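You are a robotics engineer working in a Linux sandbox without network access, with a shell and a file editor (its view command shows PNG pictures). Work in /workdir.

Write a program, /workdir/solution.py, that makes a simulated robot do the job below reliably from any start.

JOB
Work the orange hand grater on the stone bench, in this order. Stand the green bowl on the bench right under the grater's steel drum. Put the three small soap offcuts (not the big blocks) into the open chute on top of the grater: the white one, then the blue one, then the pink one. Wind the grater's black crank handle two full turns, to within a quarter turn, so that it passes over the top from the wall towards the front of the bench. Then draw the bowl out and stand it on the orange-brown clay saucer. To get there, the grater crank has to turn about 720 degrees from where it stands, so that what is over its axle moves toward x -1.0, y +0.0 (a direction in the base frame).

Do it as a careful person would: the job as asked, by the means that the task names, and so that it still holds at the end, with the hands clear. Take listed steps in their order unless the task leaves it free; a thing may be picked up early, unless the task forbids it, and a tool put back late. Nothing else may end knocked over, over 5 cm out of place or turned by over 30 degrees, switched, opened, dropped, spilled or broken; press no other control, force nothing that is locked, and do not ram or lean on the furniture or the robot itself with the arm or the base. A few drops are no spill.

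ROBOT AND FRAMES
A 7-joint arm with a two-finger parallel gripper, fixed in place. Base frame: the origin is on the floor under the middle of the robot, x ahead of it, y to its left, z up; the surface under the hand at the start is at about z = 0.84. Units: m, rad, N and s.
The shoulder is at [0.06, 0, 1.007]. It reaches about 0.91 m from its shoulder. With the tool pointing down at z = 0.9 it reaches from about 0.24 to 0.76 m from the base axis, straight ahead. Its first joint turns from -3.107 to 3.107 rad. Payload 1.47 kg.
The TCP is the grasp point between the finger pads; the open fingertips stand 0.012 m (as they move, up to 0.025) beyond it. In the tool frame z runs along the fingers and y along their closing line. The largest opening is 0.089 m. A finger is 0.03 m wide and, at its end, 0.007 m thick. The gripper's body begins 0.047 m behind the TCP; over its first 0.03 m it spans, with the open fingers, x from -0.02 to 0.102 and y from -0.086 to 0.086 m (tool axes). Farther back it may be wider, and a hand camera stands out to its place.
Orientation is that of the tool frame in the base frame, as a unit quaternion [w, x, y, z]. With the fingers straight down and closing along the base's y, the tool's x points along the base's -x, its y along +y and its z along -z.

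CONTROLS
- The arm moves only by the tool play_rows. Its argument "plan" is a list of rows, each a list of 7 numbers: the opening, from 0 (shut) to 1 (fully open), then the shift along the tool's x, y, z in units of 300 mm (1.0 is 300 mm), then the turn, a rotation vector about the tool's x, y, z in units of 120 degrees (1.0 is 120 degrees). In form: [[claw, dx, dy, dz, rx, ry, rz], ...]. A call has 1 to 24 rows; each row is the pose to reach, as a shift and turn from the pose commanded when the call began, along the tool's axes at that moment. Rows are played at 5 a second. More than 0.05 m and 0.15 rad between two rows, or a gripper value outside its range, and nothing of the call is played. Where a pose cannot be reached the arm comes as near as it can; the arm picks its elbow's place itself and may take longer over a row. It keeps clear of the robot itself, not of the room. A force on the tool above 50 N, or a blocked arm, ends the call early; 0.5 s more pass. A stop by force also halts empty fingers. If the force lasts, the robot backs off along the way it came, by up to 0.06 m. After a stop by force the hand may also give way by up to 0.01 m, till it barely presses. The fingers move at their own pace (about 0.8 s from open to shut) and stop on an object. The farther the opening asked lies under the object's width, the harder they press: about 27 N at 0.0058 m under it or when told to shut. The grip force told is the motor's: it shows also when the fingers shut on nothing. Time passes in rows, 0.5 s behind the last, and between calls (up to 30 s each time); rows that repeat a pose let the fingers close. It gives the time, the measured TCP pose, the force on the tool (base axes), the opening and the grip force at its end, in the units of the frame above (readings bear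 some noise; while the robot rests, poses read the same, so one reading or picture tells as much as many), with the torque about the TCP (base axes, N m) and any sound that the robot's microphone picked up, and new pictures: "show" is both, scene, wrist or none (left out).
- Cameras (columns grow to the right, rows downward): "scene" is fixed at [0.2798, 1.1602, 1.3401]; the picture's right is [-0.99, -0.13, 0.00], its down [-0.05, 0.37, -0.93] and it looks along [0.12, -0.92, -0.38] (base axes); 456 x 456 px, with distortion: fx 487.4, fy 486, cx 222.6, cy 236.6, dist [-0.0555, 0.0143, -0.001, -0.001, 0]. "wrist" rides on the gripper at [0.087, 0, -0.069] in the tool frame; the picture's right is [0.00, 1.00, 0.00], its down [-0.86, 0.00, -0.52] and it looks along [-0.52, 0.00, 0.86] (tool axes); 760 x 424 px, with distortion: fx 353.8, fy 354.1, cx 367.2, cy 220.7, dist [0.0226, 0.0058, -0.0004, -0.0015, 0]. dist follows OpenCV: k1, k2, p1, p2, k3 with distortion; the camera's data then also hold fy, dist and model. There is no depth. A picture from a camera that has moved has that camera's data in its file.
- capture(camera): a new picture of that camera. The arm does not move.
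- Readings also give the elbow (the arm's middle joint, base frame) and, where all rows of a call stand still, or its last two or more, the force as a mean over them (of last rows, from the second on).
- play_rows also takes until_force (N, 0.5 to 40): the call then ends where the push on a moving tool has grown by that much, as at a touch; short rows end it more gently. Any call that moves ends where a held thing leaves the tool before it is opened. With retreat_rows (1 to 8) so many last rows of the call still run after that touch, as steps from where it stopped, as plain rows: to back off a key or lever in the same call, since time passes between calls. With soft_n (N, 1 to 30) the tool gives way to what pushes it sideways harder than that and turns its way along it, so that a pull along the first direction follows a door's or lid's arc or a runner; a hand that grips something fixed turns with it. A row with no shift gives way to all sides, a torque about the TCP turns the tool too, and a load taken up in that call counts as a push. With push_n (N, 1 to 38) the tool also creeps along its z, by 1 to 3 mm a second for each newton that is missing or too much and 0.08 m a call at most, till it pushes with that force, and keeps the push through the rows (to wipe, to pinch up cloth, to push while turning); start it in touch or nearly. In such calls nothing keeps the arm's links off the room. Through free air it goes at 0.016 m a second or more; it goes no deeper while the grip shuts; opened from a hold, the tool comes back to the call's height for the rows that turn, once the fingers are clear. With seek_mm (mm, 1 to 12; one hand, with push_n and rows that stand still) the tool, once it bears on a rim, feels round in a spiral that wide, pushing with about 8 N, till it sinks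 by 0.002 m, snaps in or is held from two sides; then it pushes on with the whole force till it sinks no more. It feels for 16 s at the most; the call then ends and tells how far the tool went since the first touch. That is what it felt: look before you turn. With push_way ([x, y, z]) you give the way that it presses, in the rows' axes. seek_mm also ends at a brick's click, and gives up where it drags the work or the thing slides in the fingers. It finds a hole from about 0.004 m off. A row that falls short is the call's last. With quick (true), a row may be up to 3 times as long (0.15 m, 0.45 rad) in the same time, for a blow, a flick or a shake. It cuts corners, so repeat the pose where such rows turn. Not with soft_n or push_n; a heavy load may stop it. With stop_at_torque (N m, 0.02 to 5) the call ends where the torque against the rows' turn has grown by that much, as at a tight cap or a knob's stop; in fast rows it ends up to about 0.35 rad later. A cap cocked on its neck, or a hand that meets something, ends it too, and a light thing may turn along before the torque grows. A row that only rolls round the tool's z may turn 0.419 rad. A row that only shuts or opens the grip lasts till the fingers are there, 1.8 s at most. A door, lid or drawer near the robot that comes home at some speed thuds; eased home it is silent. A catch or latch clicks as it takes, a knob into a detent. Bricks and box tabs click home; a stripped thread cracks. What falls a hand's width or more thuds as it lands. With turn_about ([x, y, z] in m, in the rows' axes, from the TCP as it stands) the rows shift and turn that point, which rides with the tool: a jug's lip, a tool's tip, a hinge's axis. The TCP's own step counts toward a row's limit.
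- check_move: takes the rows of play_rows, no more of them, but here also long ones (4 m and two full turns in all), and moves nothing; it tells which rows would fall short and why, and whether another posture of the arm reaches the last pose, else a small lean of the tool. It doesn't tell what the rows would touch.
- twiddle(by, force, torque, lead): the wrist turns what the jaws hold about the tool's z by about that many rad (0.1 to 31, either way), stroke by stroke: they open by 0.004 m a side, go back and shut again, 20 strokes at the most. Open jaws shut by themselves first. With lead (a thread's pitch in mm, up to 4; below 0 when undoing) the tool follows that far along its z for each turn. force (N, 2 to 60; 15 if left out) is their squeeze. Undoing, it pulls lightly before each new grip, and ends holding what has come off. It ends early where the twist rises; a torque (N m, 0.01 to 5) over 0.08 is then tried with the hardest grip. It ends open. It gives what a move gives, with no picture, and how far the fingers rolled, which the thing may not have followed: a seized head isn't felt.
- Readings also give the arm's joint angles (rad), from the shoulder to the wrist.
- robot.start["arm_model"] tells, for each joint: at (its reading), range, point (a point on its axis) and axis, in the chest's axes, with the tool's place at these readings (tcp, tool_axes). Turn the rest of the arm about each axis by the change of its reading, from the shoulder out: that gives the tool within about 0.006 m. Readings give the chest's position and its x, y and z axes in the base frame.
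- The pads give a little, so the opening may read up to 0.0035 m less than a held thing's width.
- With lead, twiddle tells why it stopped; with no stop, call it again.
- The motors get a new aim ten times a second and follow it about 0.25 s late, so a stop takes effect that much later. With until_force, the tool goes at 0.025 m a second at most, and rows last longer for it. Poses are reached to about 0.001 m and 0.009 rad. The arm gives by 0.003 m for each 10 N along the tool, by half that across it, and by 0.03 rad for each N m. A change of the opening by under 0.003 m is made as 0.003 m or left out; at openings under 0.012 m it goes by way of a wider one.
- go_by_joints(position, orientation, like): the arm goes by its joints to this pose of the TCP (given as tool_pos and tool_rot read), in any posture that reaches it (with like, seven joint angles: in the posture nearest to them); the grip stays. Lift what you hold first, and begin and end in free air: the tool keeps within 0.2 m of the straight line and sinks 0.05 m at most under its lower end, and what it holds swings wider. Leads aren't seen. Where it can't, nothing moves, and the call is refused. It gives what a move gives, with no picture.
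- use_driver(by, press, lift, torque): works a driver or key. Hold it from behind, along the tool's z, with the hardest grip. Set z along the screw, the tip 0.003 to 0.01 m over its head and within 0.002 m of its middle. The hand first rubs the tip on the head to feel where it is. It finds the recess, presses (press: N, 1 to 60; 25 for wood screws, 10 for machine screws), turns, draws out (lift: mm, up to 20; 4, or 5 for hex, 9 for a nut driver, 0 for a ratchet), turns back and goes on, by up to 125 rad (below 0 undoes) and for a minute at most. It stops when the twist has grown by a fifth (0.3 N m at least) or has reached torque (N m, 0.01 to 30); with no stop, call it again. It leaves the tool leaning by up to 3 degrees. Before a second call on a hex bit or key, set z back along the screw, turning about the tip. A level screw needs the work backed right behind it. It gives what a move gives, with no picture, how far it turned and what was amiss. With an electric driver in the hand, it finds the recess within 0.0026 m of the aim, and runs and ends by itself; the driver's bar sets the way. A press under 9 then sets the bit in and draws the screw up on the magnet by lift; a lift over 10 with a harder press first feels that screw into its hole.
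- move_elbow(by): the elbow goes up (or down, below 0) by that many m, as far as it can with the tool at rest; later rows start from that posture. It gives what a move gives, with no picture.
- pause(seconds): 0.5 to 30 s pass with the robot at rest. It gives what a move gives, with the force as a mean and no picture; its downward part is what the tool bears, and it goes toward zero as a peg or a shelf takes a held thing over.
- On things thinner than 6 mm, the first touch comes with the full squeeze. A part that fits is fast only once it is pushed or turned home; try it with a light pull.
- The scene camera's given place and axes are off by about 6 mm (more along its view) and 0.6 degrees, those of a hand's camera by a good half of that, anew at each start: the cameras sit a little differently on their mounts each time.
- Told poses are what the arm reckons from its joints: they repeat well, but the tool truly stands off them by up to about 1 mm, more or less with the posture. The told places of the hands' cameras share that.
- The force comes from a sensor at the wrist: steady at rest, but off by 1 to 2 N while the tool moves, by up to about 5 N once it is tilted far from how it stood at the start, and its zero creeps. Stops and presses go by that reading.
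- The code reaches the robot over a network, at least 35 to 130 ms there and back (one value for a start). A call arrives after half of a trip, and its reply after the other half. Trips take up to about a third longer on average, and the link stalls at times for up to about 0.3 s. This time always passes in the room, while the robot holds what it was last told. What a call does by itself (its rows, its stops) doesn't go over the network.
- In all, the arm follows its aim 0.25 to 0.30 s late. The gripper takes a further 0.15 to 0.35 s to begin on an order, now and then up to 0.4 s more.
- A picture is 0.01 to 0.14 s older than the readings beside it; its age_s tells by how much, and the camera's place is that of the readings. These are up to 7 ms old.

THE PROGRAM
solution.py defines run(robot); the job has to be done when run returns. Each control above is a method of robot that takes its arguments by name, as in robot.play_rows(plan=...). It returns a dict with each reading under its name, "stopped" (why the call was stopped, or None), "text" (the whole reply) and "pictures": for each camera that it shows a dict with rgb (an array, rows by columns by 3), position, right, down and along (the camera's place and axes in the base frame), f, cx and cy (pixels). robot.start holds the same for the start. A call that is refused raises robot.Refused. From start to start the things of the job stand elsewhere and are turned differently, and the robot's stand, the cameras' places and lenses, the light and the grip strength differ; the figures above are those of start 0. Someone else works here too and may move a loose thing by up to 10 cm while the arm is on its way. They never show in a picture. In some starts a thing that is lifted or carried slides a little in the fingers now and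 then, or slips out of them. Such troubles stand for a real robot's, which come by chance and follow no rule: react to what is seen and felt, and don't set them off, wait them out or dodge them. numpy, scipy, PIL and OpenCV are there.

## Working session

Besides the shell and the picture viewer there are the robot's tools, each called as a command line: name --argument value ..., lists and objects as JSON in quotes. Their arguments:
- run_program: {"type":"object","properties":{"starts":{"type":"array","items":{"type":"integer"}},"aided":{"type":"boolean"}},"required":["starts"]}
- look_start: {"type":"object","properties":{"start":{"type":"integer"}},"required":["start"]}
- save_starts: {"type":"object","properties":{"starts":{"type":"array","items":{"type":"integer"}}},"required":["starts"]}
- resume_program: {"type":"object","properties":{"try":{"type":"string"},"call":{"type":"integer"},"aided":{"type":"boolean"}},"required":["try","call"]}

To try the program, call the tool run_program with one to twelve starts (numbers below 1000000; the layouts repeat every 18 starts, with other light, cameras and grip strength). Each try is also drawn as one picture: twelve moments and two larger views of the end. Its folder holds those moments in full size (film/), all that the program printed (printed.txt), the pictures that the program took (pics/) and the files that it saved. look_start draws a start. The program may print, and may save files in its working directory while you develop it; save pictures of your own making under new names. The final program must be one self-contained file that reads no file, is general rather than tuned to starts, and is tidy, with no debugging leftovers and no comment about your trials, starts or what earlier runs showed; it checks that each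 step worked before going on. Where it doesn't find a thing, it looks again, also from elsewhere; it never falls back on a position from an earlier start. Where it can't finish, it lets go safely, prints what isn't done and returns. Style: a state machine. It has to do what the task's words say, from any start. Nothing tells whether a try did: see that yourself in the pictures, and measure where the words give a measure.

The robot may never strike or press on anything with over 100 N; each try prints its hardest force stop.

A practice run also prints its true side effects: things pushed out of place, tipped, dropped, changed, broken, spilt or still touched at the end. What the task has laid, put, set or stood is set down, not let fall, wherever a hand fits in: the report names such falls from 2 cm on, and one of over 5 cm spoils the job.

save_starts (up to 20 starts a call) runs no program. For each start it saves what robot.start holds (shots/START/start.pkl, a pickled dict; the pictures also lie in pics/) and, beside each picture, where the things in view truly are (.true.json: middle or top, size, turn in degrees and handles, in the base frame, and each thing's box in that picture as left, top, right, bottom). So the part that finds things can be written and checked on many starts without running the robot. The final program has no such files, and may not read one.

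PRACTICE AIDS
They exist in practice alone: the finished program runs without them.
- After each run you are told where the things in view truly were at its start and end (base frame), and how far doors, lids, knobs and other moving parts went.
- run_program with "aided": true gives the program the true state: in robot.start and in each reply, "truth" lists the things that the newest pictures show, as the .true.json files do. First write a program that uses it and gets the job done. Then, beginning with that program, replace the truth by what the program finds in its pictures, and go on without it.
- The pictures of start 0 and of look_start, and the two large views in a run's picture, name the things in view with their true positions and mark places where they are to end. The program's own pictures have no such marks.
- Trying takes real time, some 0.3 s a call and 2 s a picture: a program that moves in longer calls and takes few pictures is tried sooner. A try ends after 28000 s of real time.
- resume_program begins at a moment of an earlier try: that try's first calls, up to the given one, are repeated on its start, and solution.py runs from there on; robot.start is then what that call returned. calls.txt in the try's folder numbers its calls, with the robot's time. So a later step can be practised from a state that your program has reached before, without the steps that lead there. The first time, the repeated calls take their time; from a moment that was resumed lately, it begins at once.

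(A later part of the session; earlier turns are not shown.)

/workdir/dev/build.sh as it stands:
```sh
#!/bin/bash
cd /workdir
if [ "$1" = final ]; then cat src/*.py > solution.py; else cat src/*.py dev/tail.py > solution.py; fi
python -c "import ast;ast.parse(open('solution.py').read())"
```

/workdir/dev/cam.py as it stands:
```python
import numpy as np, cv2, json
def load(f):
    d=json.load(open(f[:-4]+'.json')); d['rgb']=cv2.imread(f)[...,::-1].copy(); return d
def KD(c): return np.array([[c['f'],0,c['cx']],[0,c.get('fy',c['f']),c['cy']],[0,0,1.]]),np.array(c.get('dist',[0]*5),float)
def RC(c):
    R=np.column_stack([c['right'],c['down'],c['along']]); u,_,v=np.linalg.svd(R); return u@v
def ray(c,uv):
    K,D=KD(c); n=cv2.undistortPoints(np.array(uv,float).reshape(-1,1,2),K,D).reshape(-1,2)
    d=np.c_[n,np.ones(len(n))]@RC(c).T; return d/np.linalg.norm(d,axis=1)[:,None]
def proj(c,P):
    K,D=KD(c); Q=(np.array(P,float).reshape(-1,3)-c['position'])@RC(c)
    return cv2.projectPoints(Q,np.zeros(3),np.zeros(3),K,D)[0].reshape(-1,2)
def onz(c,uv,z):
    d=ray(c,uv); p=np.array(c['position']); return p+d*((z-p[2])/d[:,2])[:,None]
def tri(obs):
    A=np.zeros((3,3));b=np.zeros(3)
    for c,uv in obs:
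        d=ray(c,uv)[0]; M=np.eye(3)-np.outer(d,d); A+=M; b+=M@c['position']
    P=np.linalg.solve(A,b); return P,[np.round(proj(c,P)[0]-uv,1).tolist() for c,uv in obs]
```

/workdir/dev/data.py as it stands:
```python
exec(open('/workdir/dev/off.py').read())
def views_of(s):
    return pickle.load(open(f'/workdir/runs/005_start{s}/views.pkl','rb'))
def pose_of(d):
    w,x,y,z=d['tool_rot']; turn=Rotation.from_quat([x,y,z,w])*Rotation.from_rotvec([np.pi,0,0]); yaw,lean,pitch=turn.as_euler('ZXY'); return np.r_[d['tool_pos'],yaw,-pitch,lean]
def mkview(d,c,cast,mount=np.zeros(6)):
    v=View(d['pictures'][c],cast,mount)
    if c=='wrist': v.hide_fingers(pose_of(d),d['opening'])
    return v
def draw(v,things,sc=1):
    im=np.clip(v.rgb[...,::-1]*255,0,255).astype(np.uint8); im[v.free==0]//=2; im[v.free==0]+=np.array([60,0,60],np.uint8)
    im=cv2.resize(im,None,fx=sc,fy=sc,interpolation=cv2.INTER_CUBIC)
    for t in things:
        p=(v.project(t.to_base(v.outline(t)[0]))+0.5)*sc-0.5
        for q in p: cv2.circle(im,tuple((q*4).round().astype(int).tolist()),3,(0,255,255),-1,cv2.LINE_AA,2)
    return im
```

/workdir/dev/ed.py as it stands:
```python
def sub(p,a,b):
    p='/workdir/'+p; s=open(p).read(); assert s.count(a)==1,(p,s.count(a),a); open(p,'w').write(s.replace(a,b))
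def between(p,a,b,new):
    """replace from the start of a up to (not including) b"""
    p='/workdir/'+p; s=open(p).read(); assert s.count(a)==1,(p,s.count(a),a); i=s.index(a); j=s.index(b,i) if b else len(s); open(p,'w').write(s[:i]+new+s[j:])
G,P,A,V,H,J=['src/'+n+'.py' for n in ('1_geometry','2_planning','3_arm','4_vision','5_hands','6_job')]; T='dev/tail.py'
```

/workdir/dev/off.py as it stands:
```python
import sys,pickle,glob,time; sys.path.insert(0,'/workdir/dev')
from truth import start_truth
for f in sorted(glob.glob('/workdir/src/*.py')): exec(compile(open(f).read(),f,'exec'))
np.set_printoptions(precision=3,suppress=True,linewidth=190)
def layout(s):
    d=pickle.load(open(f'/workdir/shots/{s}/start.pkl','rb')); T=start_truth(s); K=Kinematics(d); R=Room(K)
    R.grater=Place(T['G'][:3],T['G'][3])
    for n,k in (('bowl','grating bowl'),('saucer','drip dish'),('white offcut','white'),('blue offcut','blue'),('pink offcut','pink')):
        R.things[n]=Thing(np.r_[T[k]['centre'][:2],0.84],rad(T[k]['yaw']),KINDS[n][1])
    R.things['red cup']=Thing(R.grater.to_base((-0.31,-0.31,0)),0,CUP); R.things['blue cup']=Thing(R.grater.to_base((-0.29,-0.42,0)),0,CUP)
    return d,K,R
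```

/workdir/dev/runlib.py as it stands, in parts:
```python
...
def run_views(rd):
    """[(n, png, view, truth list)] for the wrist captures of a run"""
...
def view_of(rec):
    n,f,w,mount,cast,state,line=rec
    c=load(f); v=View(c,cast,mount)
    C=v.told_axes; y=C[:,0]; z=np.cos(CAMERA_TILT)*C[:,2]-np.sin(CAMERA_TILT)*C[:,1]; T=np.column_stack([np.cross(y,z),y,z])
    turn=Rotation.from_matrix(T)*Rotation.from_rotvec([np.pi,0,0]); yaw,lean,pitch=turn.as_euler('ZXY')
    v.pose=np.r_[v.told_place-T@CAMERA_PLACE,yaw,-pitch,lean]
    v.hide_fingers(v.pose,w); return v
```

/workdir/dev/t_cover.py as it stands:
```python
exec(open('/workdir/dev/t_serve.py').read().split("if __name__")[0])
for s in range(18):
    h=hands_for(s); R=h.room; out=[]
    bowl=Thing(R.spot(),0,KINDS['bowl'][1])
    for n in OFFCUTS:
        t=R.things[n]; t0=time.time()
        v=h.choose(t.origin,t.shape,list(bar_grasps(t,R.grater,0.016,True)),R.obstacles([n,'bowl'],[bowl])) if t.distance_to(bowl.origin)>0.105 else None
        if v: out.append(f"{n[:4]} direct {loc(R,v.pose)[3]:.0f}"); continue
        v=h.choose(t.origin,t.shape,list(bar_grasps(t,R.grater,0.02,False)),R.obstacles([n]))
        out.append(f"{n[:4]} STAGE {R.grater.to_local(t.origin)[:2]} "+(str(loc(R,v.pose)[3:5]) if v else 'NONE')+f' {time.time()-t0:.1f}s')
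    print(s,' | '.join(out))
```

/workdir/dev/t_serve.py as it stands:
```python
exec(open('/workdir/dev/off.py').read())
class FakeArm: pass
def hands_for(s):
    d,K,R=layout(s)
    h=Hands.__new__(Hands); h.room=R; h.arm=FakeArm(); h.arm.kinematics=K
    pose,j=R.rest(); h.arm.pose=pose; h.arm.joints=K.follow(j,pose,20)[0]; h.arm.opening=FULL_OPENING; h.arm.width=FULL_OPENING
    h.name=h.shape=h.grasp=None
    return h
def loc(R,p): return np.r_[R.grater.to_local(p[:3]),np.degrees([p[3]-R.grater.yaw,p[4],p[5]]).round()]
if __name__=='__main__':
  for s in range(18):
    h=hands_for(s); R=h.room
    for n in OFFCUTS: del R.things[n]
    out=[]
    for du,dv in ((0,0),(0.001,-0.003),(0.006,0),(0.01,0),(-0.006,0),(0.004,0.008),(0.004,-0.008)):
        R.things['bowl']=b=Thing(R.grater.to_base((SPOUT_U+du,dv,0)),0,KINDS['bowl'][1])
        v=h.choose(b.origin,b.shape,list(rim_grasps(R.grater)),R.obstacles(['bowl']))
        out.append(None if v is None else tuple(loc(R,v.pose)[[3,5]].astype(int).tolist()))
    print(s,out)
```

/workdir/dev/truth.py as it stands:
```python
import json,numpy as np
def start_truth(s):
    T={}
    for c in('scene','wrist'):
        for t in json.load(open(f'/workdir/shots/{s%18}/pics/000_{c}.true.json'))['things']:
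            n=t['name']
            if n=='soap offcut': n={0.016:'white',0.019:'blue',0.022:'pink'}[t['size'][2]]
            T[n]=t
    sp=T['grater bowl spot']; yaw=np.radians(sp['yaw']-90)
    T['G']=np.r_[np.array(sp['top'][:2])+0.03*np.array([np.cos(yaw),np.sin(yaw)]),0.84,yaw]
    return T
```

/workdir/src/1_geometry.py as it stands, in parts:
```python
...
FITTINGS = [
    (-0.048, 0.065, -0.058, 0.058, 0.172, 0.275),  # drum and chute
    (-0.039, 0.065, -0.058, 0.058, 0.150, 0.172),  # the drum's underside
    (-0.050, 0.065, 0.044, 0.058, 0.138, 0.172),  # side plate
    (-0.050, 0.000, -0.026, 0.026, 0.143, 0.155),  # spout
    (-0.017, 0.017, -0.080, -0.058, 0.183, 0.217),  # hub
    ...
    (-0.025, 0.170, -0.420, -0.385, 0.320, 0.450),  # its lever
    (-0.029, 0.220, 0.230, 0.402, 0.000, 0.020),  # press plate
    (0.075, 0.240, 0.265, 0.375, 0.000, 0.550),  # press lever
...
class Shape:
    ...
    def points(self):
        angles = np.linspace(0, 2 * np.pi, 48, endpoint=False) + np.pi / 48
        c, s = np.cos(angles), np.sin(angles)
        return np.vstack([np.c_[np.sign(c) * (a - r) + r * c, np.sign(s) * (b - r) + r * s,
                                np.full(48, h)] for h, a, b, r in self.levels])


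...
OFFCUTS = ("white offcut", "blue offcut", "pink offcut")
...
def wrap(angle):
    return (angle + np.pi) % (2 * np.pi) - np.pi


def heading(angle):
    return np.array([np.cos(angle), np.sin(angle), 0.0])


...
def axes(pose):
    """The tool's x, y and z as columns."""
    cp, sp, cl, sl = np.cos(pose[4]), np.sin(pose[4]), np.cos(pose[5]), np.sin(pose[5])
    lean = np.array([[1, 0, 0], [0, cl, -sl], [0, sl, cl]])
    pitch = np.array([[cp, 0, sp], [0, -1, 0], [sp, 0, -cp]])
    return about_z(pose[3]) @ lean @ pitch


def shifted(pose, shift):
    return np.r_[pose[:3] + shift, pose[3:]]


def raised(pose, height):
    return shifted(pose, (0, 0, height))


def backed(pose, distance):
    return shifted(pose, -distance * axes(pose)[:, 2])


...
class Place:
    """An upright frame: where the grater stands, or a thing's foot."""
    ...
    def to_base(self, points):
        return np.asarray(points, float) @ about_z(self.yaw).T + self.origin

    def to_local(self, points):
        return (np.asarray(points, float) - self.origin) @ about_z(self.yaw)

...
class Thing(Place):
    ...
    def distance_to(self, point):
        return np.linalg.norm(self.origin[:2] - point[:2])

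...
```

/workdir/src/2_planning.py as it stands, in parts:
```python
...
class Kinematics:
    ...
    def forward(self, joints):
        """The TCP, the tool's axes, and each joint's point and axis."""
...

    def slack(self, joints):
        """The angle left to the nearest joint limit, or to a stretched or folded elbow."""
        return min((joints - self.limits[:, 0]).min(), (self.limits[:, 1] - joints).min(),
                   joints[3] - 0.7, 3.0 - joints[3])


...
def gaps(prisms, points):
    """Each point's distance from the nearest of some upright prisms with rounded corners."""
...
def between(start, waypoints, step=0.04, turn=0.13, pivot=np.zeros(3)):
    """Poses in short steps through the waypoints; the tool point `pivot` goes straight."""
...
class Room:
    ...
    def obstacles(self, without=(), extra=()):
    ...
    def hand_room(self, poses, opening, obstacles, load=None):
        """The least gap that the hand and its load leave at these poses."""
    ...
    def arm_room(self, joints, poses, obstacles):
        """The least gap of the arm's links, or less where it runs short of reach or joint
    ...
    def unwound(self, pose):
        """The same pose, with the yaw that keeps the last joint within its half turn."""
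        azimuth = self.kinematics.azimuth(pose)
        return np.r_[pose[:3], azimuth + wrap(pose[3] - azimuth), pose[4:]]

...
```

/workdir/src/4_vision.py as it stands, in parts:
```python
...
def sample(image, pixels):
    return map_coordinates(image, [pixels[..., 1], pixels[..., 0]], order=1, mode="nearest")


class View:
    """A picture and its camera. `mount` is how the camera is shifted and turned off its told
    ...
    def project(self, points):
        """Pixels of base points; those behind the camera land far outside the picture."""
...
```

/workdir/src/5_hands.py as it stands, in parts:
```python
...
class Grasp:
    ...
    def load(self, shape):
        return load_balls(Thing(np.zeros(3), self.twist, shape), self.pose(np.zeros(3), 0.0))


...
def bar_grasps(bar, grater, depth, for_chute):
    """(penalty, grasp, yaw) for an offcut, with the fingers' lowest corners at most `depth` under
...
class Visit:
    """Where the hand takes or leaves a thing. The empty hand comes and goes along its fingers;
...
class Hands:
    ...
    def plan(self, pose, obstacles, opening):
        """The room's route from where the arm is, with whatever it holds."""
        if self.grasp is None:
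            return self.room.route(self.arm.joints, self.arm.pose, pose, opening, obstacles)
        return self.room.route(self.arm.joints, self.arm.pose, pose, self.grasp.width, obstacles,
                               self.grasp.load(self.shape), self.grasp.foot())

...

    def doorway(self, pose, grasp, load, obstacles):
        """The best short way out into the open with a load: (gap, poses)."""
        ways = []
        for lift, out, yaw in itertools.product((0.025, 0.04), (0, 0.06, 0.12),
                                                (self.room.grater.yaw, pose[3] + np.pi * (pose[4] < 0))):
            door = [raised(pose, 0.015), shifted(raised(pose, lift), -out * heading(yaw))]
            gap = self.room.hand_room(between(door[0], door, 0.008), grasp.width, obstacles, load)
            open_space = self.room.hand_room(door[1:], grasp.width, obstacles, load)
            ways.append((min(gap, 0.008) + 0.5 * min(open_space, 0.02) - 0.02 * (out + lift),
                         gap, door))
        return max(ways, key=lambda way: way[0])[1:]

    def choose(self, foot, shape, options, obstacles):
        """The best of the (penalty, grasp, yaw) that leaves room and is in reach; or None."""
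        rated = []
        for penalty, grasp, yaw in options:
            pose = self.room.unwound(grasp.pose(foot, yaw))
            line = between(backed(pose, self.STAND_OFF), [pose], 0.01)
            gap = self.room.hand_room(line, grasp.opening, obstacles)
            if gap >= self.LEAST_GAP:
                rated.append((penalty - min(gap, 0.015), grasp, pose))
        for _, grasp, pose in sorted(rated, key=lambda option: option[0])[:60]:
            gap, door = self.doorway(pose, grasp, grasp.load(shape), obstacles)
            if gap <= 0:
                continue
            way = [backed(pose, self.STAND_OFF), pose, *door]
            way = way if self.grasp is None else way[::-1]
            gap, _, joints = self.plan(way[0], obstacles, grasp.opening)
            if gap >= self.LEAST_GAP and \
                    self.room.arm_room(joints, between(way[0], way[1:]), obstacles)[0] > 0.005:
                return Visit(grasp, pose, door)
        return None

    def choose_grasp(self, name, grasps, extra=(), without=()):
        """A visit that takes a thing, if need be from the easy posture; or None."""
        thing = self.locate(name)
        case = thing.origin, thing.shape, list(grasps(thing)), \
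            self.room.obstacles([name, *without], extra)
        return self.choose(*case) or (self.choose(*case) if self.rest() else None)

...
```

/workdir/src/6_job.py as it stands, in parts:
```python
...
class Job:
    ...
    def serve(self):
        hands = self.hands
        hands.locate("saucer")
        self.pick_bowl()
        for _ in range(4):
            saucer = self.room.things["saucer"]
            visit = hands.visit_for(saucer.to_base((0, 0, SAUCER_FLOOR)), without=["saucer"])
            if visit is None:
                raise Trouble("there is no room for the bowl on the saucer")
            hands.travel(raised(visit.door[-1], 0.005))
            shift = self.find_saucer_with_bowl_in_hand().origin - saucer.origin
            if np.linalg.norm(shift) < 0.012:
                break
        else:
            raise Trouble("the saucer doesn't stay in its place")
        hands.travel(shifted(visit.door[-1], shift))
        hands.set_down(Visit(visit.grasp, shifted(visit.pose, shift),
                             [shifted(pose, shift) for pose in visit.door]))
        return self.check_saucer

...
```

```bash
cd /workdir && cat > /tmp/t3.py <<'EOF'
exec(open('/workdir/dev/t_serve.py').read().split("if __name__")[0])
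h=hands_for(17); R=h.room; t=R.things['white offcut']; print(R.grater.to_local(t.origin), np.degrees(t.yaw-R.grater.yaw), R.grater.to_local(h.arm.kinematics.shoulder))
ob=R.obstacles(['white offcut']); res=[]
for pen,g,yaw in bar_grasps(t,R.grater,0.02,False):
    pose=R.unwound(g.pose(t.origin,yaw)); line=between(backed(pose,0.09),[pose],0.01)
    res.append((R.hand_room(line,g.opening,ob),loc(R,pose),g.opening,g.twist))
res.sort(key=lambda r:-r[0])
for r in res[:14]: print(round(r[0],4),*r[1:])
from PIL import Image
a=Image.open(glob.glob('/workdir/shots/17/pics/*scene.png')[0]).convert('RGB'); b=Image.open(glob.glob('/workdir/shots/17/pics/*wrist.png')[0]).convert('RGB')
o=Image.new('RGB',(684+760,684)); o.paste(a.resize((684,684)),(0,0)); o.paste(b,(684,0)); o.save('/workdir/dev/o.png')
EOF
python /tmp/t3.py
```

```text
[0.046 0.214 0.   ] 159.0 [-0.533 -0.127  0.167]
0.0064 [ 0.045  0.201  0.028 87.    12.     0.   ] 0.07995808806175625 1.5707963267948966
0.0064 [ 0.045  0.201  0.028 87.    12.     0.   ] 0.06795808806175625 1.5707963267948966
-0.0015 [  0.046   0.214   0.026 -93.      0.      0.   ] 0.07995808806175625 1.5707963267948966
-0.0015 [ 0.046  0.214  0.026 87.     0.     0.   ] 0.07995808806175625 1.5707963267948966
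-0.0022 [  0.046   0.212   0.029 -93.    -20.      0.   ] 0.07995808806175625 1.5707963267948966
-0.0025 [ 0.046  0.213  0.028 87.    12.     0.   ] 0.07995808806175625 1.5707963267948966
-0.0029 [ 0.046  0.213  0.028 87.    12.     0.   ] 0.06795808806175625 1.5707963267948966
-0.0032 [   0.041    0.201    0.029 -111.     -20.       0.   ] 0.062 1.5707963267948966
-0.0033 [ 0.046  0.214  0.026 87.     0.     0.   ] 0.06795808806175625 1.5707963267948966
-0.0033 [  0.046   0.214   0.026 -93.      0.      0.   ] 0.06795808806175625 1.5707963267948966
-0.0038 [  0.046   0.212   0.029 -93.    -20.      0.   ] 0.06795808806175625 1.5707963267948966
-0.0039 [   0.041    0.201    0.029 -111.     -20.       0.   ] 0.07400000000000001 1.5707963267948966
-0.0053 [ 0.045  0.212  0.03  69.    25.     0.   ] 0.062 1.5707963267948966
-0.0054 [   0.045    0.212    0.029 -111.     -20.       0.   ] 0.07400000000000001 1.5707963267948966
```

View /workdir/dev/o.png

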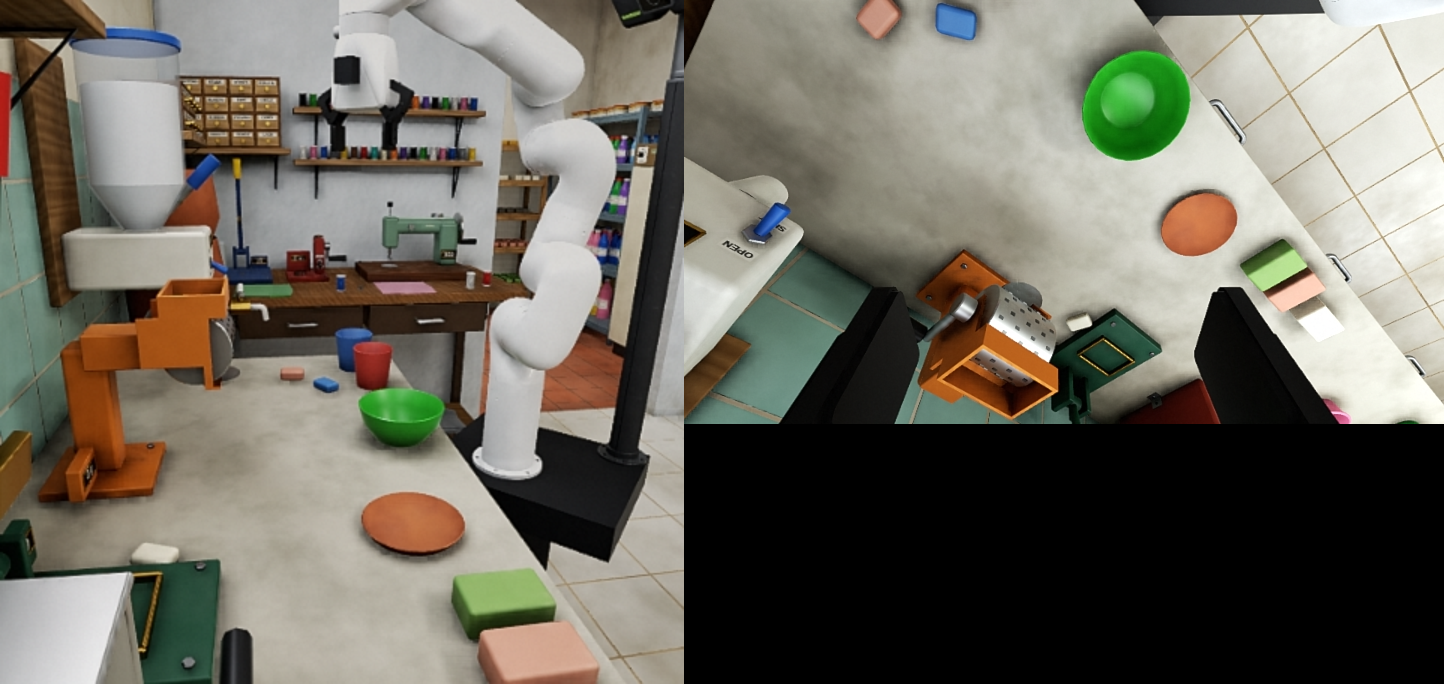

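```bash
cd /workdir && cat > /tmp/t4.py <<'EOF'
exec(open('/workdir/dev/off.py').read())
from PIL import Image, ImageDraw
def crop(s,cam,centre,size=70,z=6):
    d,K,R=layout(s); p=d['pictures'][cam]; v=View(p,np.ones(3,np.float32))
    im=Image.fromarray(p['rgb']).resize((p['rgb'].shape[1]*z,p['rgb'].shape[0]*z),Image.BICUBIC); dr=ImageDraw.Draw(im)
    for b in FITTINGS[13:15]:
        c=np.array(list(itertools.product(b[0:2],b[2:4],b[4:6]))); px=(v.project(R.grater.to_base(c))+0.5)*z
        for i in range(8):
            for j in range(i):
                if bin(i^j).count('1')==1: dr.line([*px[i],*px[j]],fill=(255,0,255))
    t=R.things['white offcut']
    for q in (v.project(t.to_base(t.shape.points[::2]))+0.5)*z: dr.point(tuple(q),fill=(255,0,0))
    c=(v.project(R.grater.to_base(centre))+0.5)*z
    return im.crop((c[0]-size*z,c[1]-size*z*0.8,c[0]+size*z,c[1]+size*z*0.8))
a=crop(17,'wrist',(0.05,0.29,0),56); b=crop(17,'scene',(0.04,0.28,0),56)
o=Image.new('RGB',(a.width*2,a.height)); o.paste(a,(0,0)); o.paste(b,(a.width,0)); o.save('/workdir/dev/o.png')
EOF
python /tmp/t4.py
```

```text
(no output)
```

View /workdir/dev/o.png

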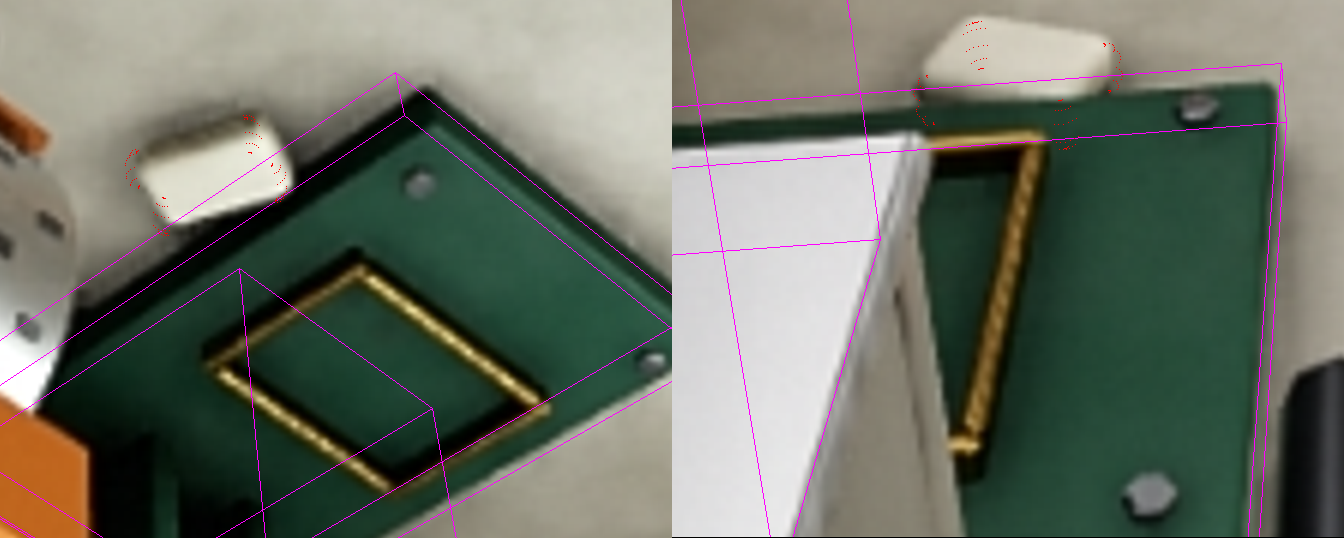

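```bash
cd /workdir && cat dev/runlib.py | head -60; grep -n "capture\|mount\|graterat" runs/013_start3/log.txt | head -16 | cut -c1-60; ls runs/013_start3/pics | head -20
```

```text
exec(open('/workdir/dev/data.py').read())
import re,json,os
from cam import load
def run_views(rd):
    """[(n, png, view, truth list)] for the wrist captures of a run"""
    pngs=sorted(glob.glob(f'{rd}/pics/*_wrist.png'),key=lambda f:int(os.path.basename(f).split('_')[0]))
    cast=colour_cast(load(pngs[0])['rgb']); w=0.089; k=0; out=[]; mount=np.zeros(6); state=''
    for line in open(f'{rd}/log.txt'):
        m=re.search(r' w(0\.\d+) F',line)
        if m: w=float(m.group(1))
        if line.startswith('   mount'): mount=np.array(line.split()[1:],float)
        if line.startswith('== '): state=line.split()[1] if line.split()[1] in ('find_grater','inspect_grater','survey','make_room','place_bowl','feed','wind','serve','check_saucer','check_grater') else state
        if 'capture wrist' in line:
            k+=1
            if k>=len(pngs): break
            out.append((int(line.split()[0][1:]),pngs[k],w,mount,cast,state,line))
    return out
def view_of(rec):
    n,f,w,mount,cast,state,line=rec
    c=load(f); v=View(c,cast,mount)
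    C=v.told_axes; y=C[:,0]; z=np.cos(CAMERA_TILT)*C[:,2]-np.sin(CAMERA_TILT)*C[:,1]; T=np.column_stack([np.cross(y,z),y,z])
    turn=Rotation.from_matrix(T)*Rotation.from_rotvec([np.pi,0,0]); yaw,lean,pitch=turn.as_euler('ZXY')
    v.pose=np.r_[v.told_place-T@CAMERA_PLACE,yaw,-pitch,lean]
    v.hide_fingers(v.pose,w); return v
2:#1 capture scene bowl[0.441 0.101 0.87 ]t0 white[0.6   0.0
3:#2 capture wrist bowl[0.441 0.101 0.87 ]t0 white[0.6   0.0
6:#5 capture wrist bowl[0.441 0.101 0.87 ]t0 white[0.6   0.0
10:#7 capture wrist bowl[-0.33   0.215  0.03 ]t0 white[-0.19
12:#9 capture wrist bowl[-0.33   0.215  0.03 ]t0 white[-0.19
14:#11 capture wrist bowl[-0.33   0.215  0.03 ]t0 white[-0.1
16:#13 capture wrist bowl[-0.33   0.215  0.03 ]t0 white[-0.1
23:   mount 0.00119 -5e-05 0.0097 0.00471 0.00049 -5e-05
24:   graterat 0.526 -0.2884 0.8396 -0.7865
32:#17 capture wrist bowl[-0.336  0.215  0.03 ]t0 white[-0.2
39:#19 capture wrist bowl[-0.336  0.215  0.03 ]t0 white[-0.2
45:#21 capture wrist bowl[-0.336  0.215  0.03 ]t0 white[-0.2
60:#24 capture wrist bowl[-0.336  0.215  0.03 ]t0 white[-0.2
71:#27 capture wrist bowl[-0.336  0.215  0.03 ]t0 white[-0.2
88:#38 capture wrist bowl[-0.028  0.001  0.03 ]t0 white[-0.2
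95:#40 capture wrist bowl[-0.028  0.001  0.03 ]t0 white[-0.2
000_scene.json
000_scene.png
000_wrist.json
000_wrist.png
001_scene.json
001_scene.png
002_wrist.json
002_wrist.png
007_wrist.json
007_wrist.png
009_wrist.json
009_wrist.png
012_wrist.json
012_wrist.png
014_wrist.json
014_wrist.png
017_wrist.json
017_wrist.png
022_wrist.json
022_wrist.png
```

```bash
cd /workdir && cat > /tmp/t5.py <<'EOF'
exec(open('/workdir/dev/runlib.py').read())
from PIL import Image, ImageDraw
rd='/workdir/runs/013_start3'; g=Place(np.array([0.526,-0.2884,0.8396]),-0.7865)
recs=[r for r in run_views(rd) if r[0] in (17,19,40)]
outs=[]
for r in recs[1:]:
    v=view_of(r)
    for hh in (0.0,0.015):
        u,w=np.meshgrid(np.arange(0.2,-0.1,-0.001),np.arange(0.45,0.18,-0.001),indexing='ij')
        px=v.project(g.to_base(np.stack([u,w,np.full(u.shape,hh)],-1)))
        im=np.clip(np.stack([sample(v.rgb[...,c],px) for c in range(3)],-1)**0.6*255,0,255).astype(np.uint8)
        im=Image.fromarray(im).resize((338,375)); dr=ImageDraw.Draw(im)
        for vv in (0.24,0.40): dr.line([((0.45-vv)*1250,0),((0.45-vv)*1250,375)],fill=(255,0,255))
        dr.line([(0,(0.2+0.03)*1250),(338,(0.2+0.03)*1250)],fill=(255,0,255)); outs.append(im)
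o=Image.new('RGB',(338*len(outs),375))
for i,im in enumerate(outs): o.paste(im,(338*i,0))
o.save('/workdir/dev/o.png')
EOF
python /tmp/t5.py
```

```text
(no output)
```

View /workdir/dev/o.png

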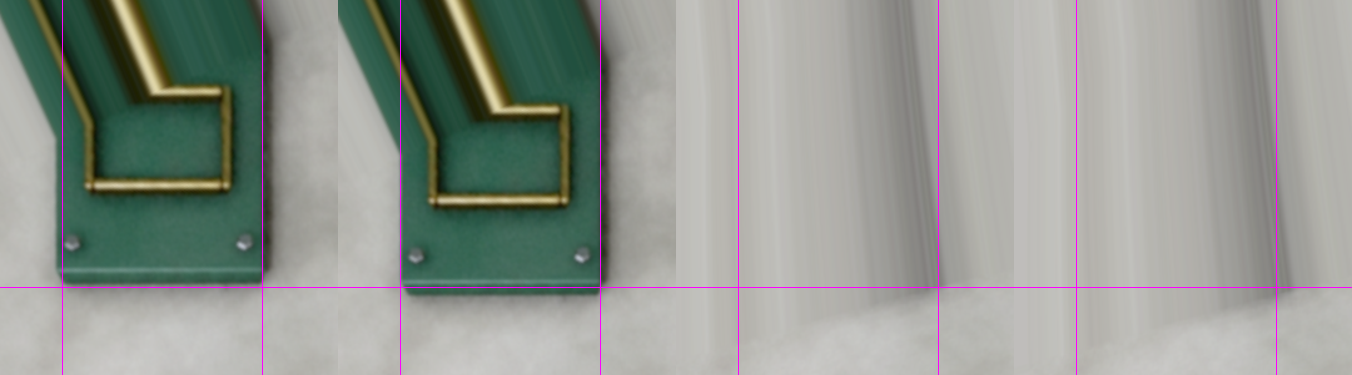

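```bash
cd /workdir && cat > /tmp/e4.py <<'EOF'
exec(open('/workdir/dev/ed.py').read())
sub(G,"(-0.029, 0.220, 0.230, 0.402, 0.000, 0.020),","(-0.028, 0.220, 0.239, 0.401, 0.000, 0.017),")
between(H,"    def doorway(","    def choose(",'''    def doorway(self, pose, grasp, load, obstacles):
        """The best short way out into the open with a load, as poses; or None. The load may
        start out against something."""
        def room(poses):
            return self.room.hand_room(poses, grasp.width, obstacles, load)

        least, ways = min(0.0, room([pose]) - 0.001), []
        for lift, out, yaw in itertools.product(
                (0.025, 0.04), (0, 0.06, 0.12), (self.room.grater.yaw, pose[3] + np.pi * (pose[4] < 0))):
            door = [raised(pose, 0.015), shifted(raised(pose, lift), -out * heading(yaw))]
            gap, open_space = room(between(door[0], door, 0.008)), room(door[1:])
            if gap > least and open_space > 0:
                ways.append((min(gap, 0.008) + 0.5 * min(open_space, 0.02) - 0.02 * (out + lift), door))
        return max(ways, key=lambda way: way[0])[1] if ways else None

''')
between(H,"        rated = []\n","    def choose_grasp(",'''        rated = []
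        for penalty, grasp, yaw in options:
            pose = self.room.unwound(grasp.pose(foot, yaw))
            line = between(backed(pose, self.STAND_OFF), [pose], 0.01)
            gap = self.room.hand_room(line, grasp.opening, obstacles)
            if gap >= self.LEAST_GAP:
                rated.append((penalty - min(gap, 0.015), grasp, pose))
        for _, grasp, pose in sorted(rated, key=lambda option: option[0])[:150]:
            if not self.arm.kinematics.can_reach(backed(pose, self.STAND_OFF)):
                continue
            door = self.doorway(pose, grasp, grasp.load(shape), obstacles)
            if door is None:
                continue
            way = [backed(pose, self.STAND_OFF), pose, *door]
            way = way if self.grasp is None else way[::-1]
            gap, _, joints = self.plan(way[0], obstacles, grasp.opening)
            if gap >= self.LEAST_GAP and \\
                    self.room.arm_room(joints, between(way[0], way[1:]), obstacles)[0] > 0.005:
                return Visit(grasp, pose, door)
        return None

''')
EOF
python /tmp/e4.py; cat > /tmp/t6.py <<'EOF'
exec(open('/workdir/dev/off.py').read())
d,K,R=layout(0)
for q4 in (0.4,0.7,0.8,0.85):
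  for q5 in (0,):
    j=np.array([0,0.5,0,q4,q5,1.0,0]); tcp,tool,pts,ax=K.forward(j)
    print(q4,np.linalg.norm(pts[5]-pts[0]), (pts[5]-tcp)@tool, (pts[6]-tcp)@tool, np.linalg.norm(pts[6]-pts[0]))
EOF
python /tmp/t6.py
```

```text
0.4 0.648856059275897 [-0.076  0.    -0.247] [ 0.    0.   -0.15] 0.7562517122969046
0.7 0.6416035054828397 [-0.076  0.    -0.247] [ 0.    0.   -0.15] 0.7404626697368785
0.8 0.6359890940034763 [-0.076  0.    -0.247] [ 0.    0.   -0.15] 0.7316602603055951
0.85 0.6325891034169454 [-0.076  0.    -0.247] [ 0.    0.   -0.15] 0.7266078987443386
```

```bash
cd /workdir && cat > /tmp/e5.py <<'EOF'
exec(open('/workdir/dev/ed.py').read())
sub(P,"    def slack(self, joints):",'''    def can_reach(self, pose):
        """A quick test that the wrist, set back and aside from the TCP, is within arm's length."""
        x, y, z = (self.shoulder - backed(pose, 0.247)[:3]) @ axes(pose)
        return np.hypot(np.hypot(x, y) - 0.076, z) < 0.638

    def slack(self, joints):''')
sub(H,"""            gap = self.room.hand_room(line, grasp.opening, obstacles)
            if gap >= self.LEAST_GAP:""","""            if self.arm.kinematics.can_reach(line[0]) and self.LEAST_GAP <= (
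                    gap := self.room.hand_room(line, grasp.opening, obstacles)):""")
sub(H,"""[:150]:
            if not self.arm.kinematics.can_reach(backed(pose, self.STAND_OFF)):
                continue
""","""[:80]:
""")
EOF
python /tmp/e5.py; python dev/t_cover.py | grep STAGE
cat > dev/t_cover2.py <<'EOF'
exec(open('/workdir/dev/t_serve.py').read().split("if __name__")[0])
rng=np.random.default_rng(int(sys.argv[1])); bad=[]; N=0
T0=time.time()
while time.time()-T0<420:
    s=rng.integers(18); h=hands_for(s); R=h.room; n=OFFCUTS[rng.integers(3)]; t=R.things[n]
    r=0.1*np.sqrt(rng.uniform(0.25,1)); t=replace(t,origin=t.origin+r*heading(rng.uniform(0,7)),yaw=t.yaw+rng.uniform(-.5,.5))
    ob=R.obstacles([n]); p=R.grater.to_local(t.origin)
    if gaps(ob,t.to_base(t.shape.points)).min()<0.005 or p[0]<-0.37: continue
    R.things[n]=t; N+=1
    v=h.choose(t.origin,t.shape,list(bar_grasps(t,R.grater,0.016,True)),ob) or h.choose(t.origin,t.shape,list(bar_grasps(t,R.grater,0.02,False)),ob)
    if not v: print('NONE',s,n,p[:2],round(np.degrees(wrap(2*(t.yaw-R.grater.yaw))/2)),'bowl d',round(t.distance_to(R.things['bowl'].origin),3),'saucer d',round(t.distance_to(R.things['saucer'].origin),3),flush=True)
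print(N)
EOF
(python dev/t_cover2.py 1 > /tmp/c1.txt &) ; python dev/t_cover2.py 2; sleep 5; cat /tmp/c1.txt
```

```text
0 whit STAGE [-0.108  0.366] [-3. 12.] 0.5s | blue direct 40 | pink direct 143
1 whit STAGE [-0.059  0.313] [ 6. 12.] 1.0s | blue direct -3 | pink direct -12
4 whit STAGE [-0.077  0.102] [37. 25.] 0.6s | blue direct 84 | pink direct 63
5 whit STAGE [-0.128  0.008] [-61.  12.] 0.7s | blue direct 57 | pink direct 42
6 whit STAGE [-0.054  0.147] [-51.  12.] 2.0s | blue direct -16 | pink direct 71
8 whit STAGE [-0.097  0.071] [112. -20.] 0.7s | blue direct -10 | pink direct 77
9 whit direct -37 | blue direct 113 | pink STAGE [0.021 0.052] [-58.  65.] 0.6s
10 whit STAGE [-0.095 -0.01 ] [-120.  -20.] 0.7s | blue direct -48 | pink direct 107
11 whit direct 39 | blue direct -57 | pink STAGE [-0.039 -0.285] [-130.  -35.] 0.7s
12 whit direct 88 | blue direct 123 | pink STAGE [-0.109 -0.012] [128. -20.] 0.7s
13 whit STAGE [-0.09  -0.049] [-112.  -20.] 0.7s | blue direct -3 | pink direct -52
15 whit STAGE [-0.186  0.289] [45. 12.] 0.4s | blue direct -9 | pink STAGE [-0.046 -0.392] [-155.  -20.] 0.7s
17 whit STAGE [0.046 0.214] [-93.   0.] 0.6s | blue direct -40 | pink direct -6
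NONE 12 pink offcut [-0.019  0.028] -87 bowl d 0.309 saucer d 0.28
NONE 12 pink offcut [-0.02  -0.005] -83 bowl d 0.3 saucer d 0.299
NONE 9 pink offcut [ 0.042 -0.044] -69 bowl d 0.45 saucer d 0.596
NONE 12 pink offcut [-0.032  0.019] -58 bowl d 0.294 saucer d 0.275
NONE 15 pink offcut [ 0.047 -0.371] 13 bowl d 0.434 saucer d 0.619
NONE 12 pink offcut [-0.021  0.013] -48 bowl d 0.303 saucer d 0.287
NONE 15 pink offcut [ 0.04  -0.356] 8 bowl d 0.418 saucer d 0.602
NONE 9 pink offcut [-0.001 -0.   ] -83 bowl d 0.389 saucer d 0.536
NONE 13 white offcut [ 0.003 -0.025] 69 bowl d 0.37 saucer d 0.284
NONE 13 white offcut [-0.017  0.013] 82 bowl d 0.333 saucer d 0.242
NONE 11 pink offcut [ 0.017 -0.337] 37 bowl d 0.469 saucer d 0.719
NONE 10 white offcut [-0.02   0.026] 87 bowl d 0.289 saucer d 0.328
NONE 10 blue offcut [-0.238 -0.076] -37 bowl d 0.089 saucer d 0.268
NONE 9 pink offcut [ 0.038 -0.003] -58 bowl d 0.422 saucer d 0.56
NONE 8 white offcut [-0.018  0.014] -43 bowl d 0.303 saucer d 0.384
954
NONE 17 white offcut [0.143 0.195] -29 bowl d 0.521 saucer d 0.405
NONE 10 white offcut [-0.013 -0.014] -63 bowl d 0.292 saucer d 0.355
NONE 9 pink offcut [-0.018  0.02 ] -70 bowl d 0.363 saucer d 0.51
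NONE 17 blue offcut [-0.249 -0.359] -32 bowl d 0.301 saucer d 0.545
NONE 9 pink offcut [ 0.032 -0.008] -33 bowl d 0.42 saucer d 0.56
NONE 1 pink offcut [-0.239 -0.369] -15 bowl d 0.368 saucer d 0.568
NONE 12 pink offcut [-0.022  0.016] -55 bowl d 0.303 saucer d 0.284
NONE 8 white offcut [-0.013  0.02 ] -54 bowl d 0.306 saucer d 0.383
NONE 17 white offcut [0.107 0.21 ] -7 bowl d 0.498 saucer d 0.37
NONE 10 white offcut [ 0.005 -0.012] -73 bowl d 0.31 saucer d 0.369
NONE 12 blue offcut [-0.336 -0.152] -56 bowl d 0.091 saucer d 0.351
NONE 9 pink offcut [-0.019  0.012] -80 bowl d 0.367 saucer d 0.516
NONE 15 pink offcut [ 0.026 -0.362] 9 bowl d 0.412 saucer d 0.599
1054
```

```bash
cd /workdir && dev/build.sh
```

```text
(no output)
```

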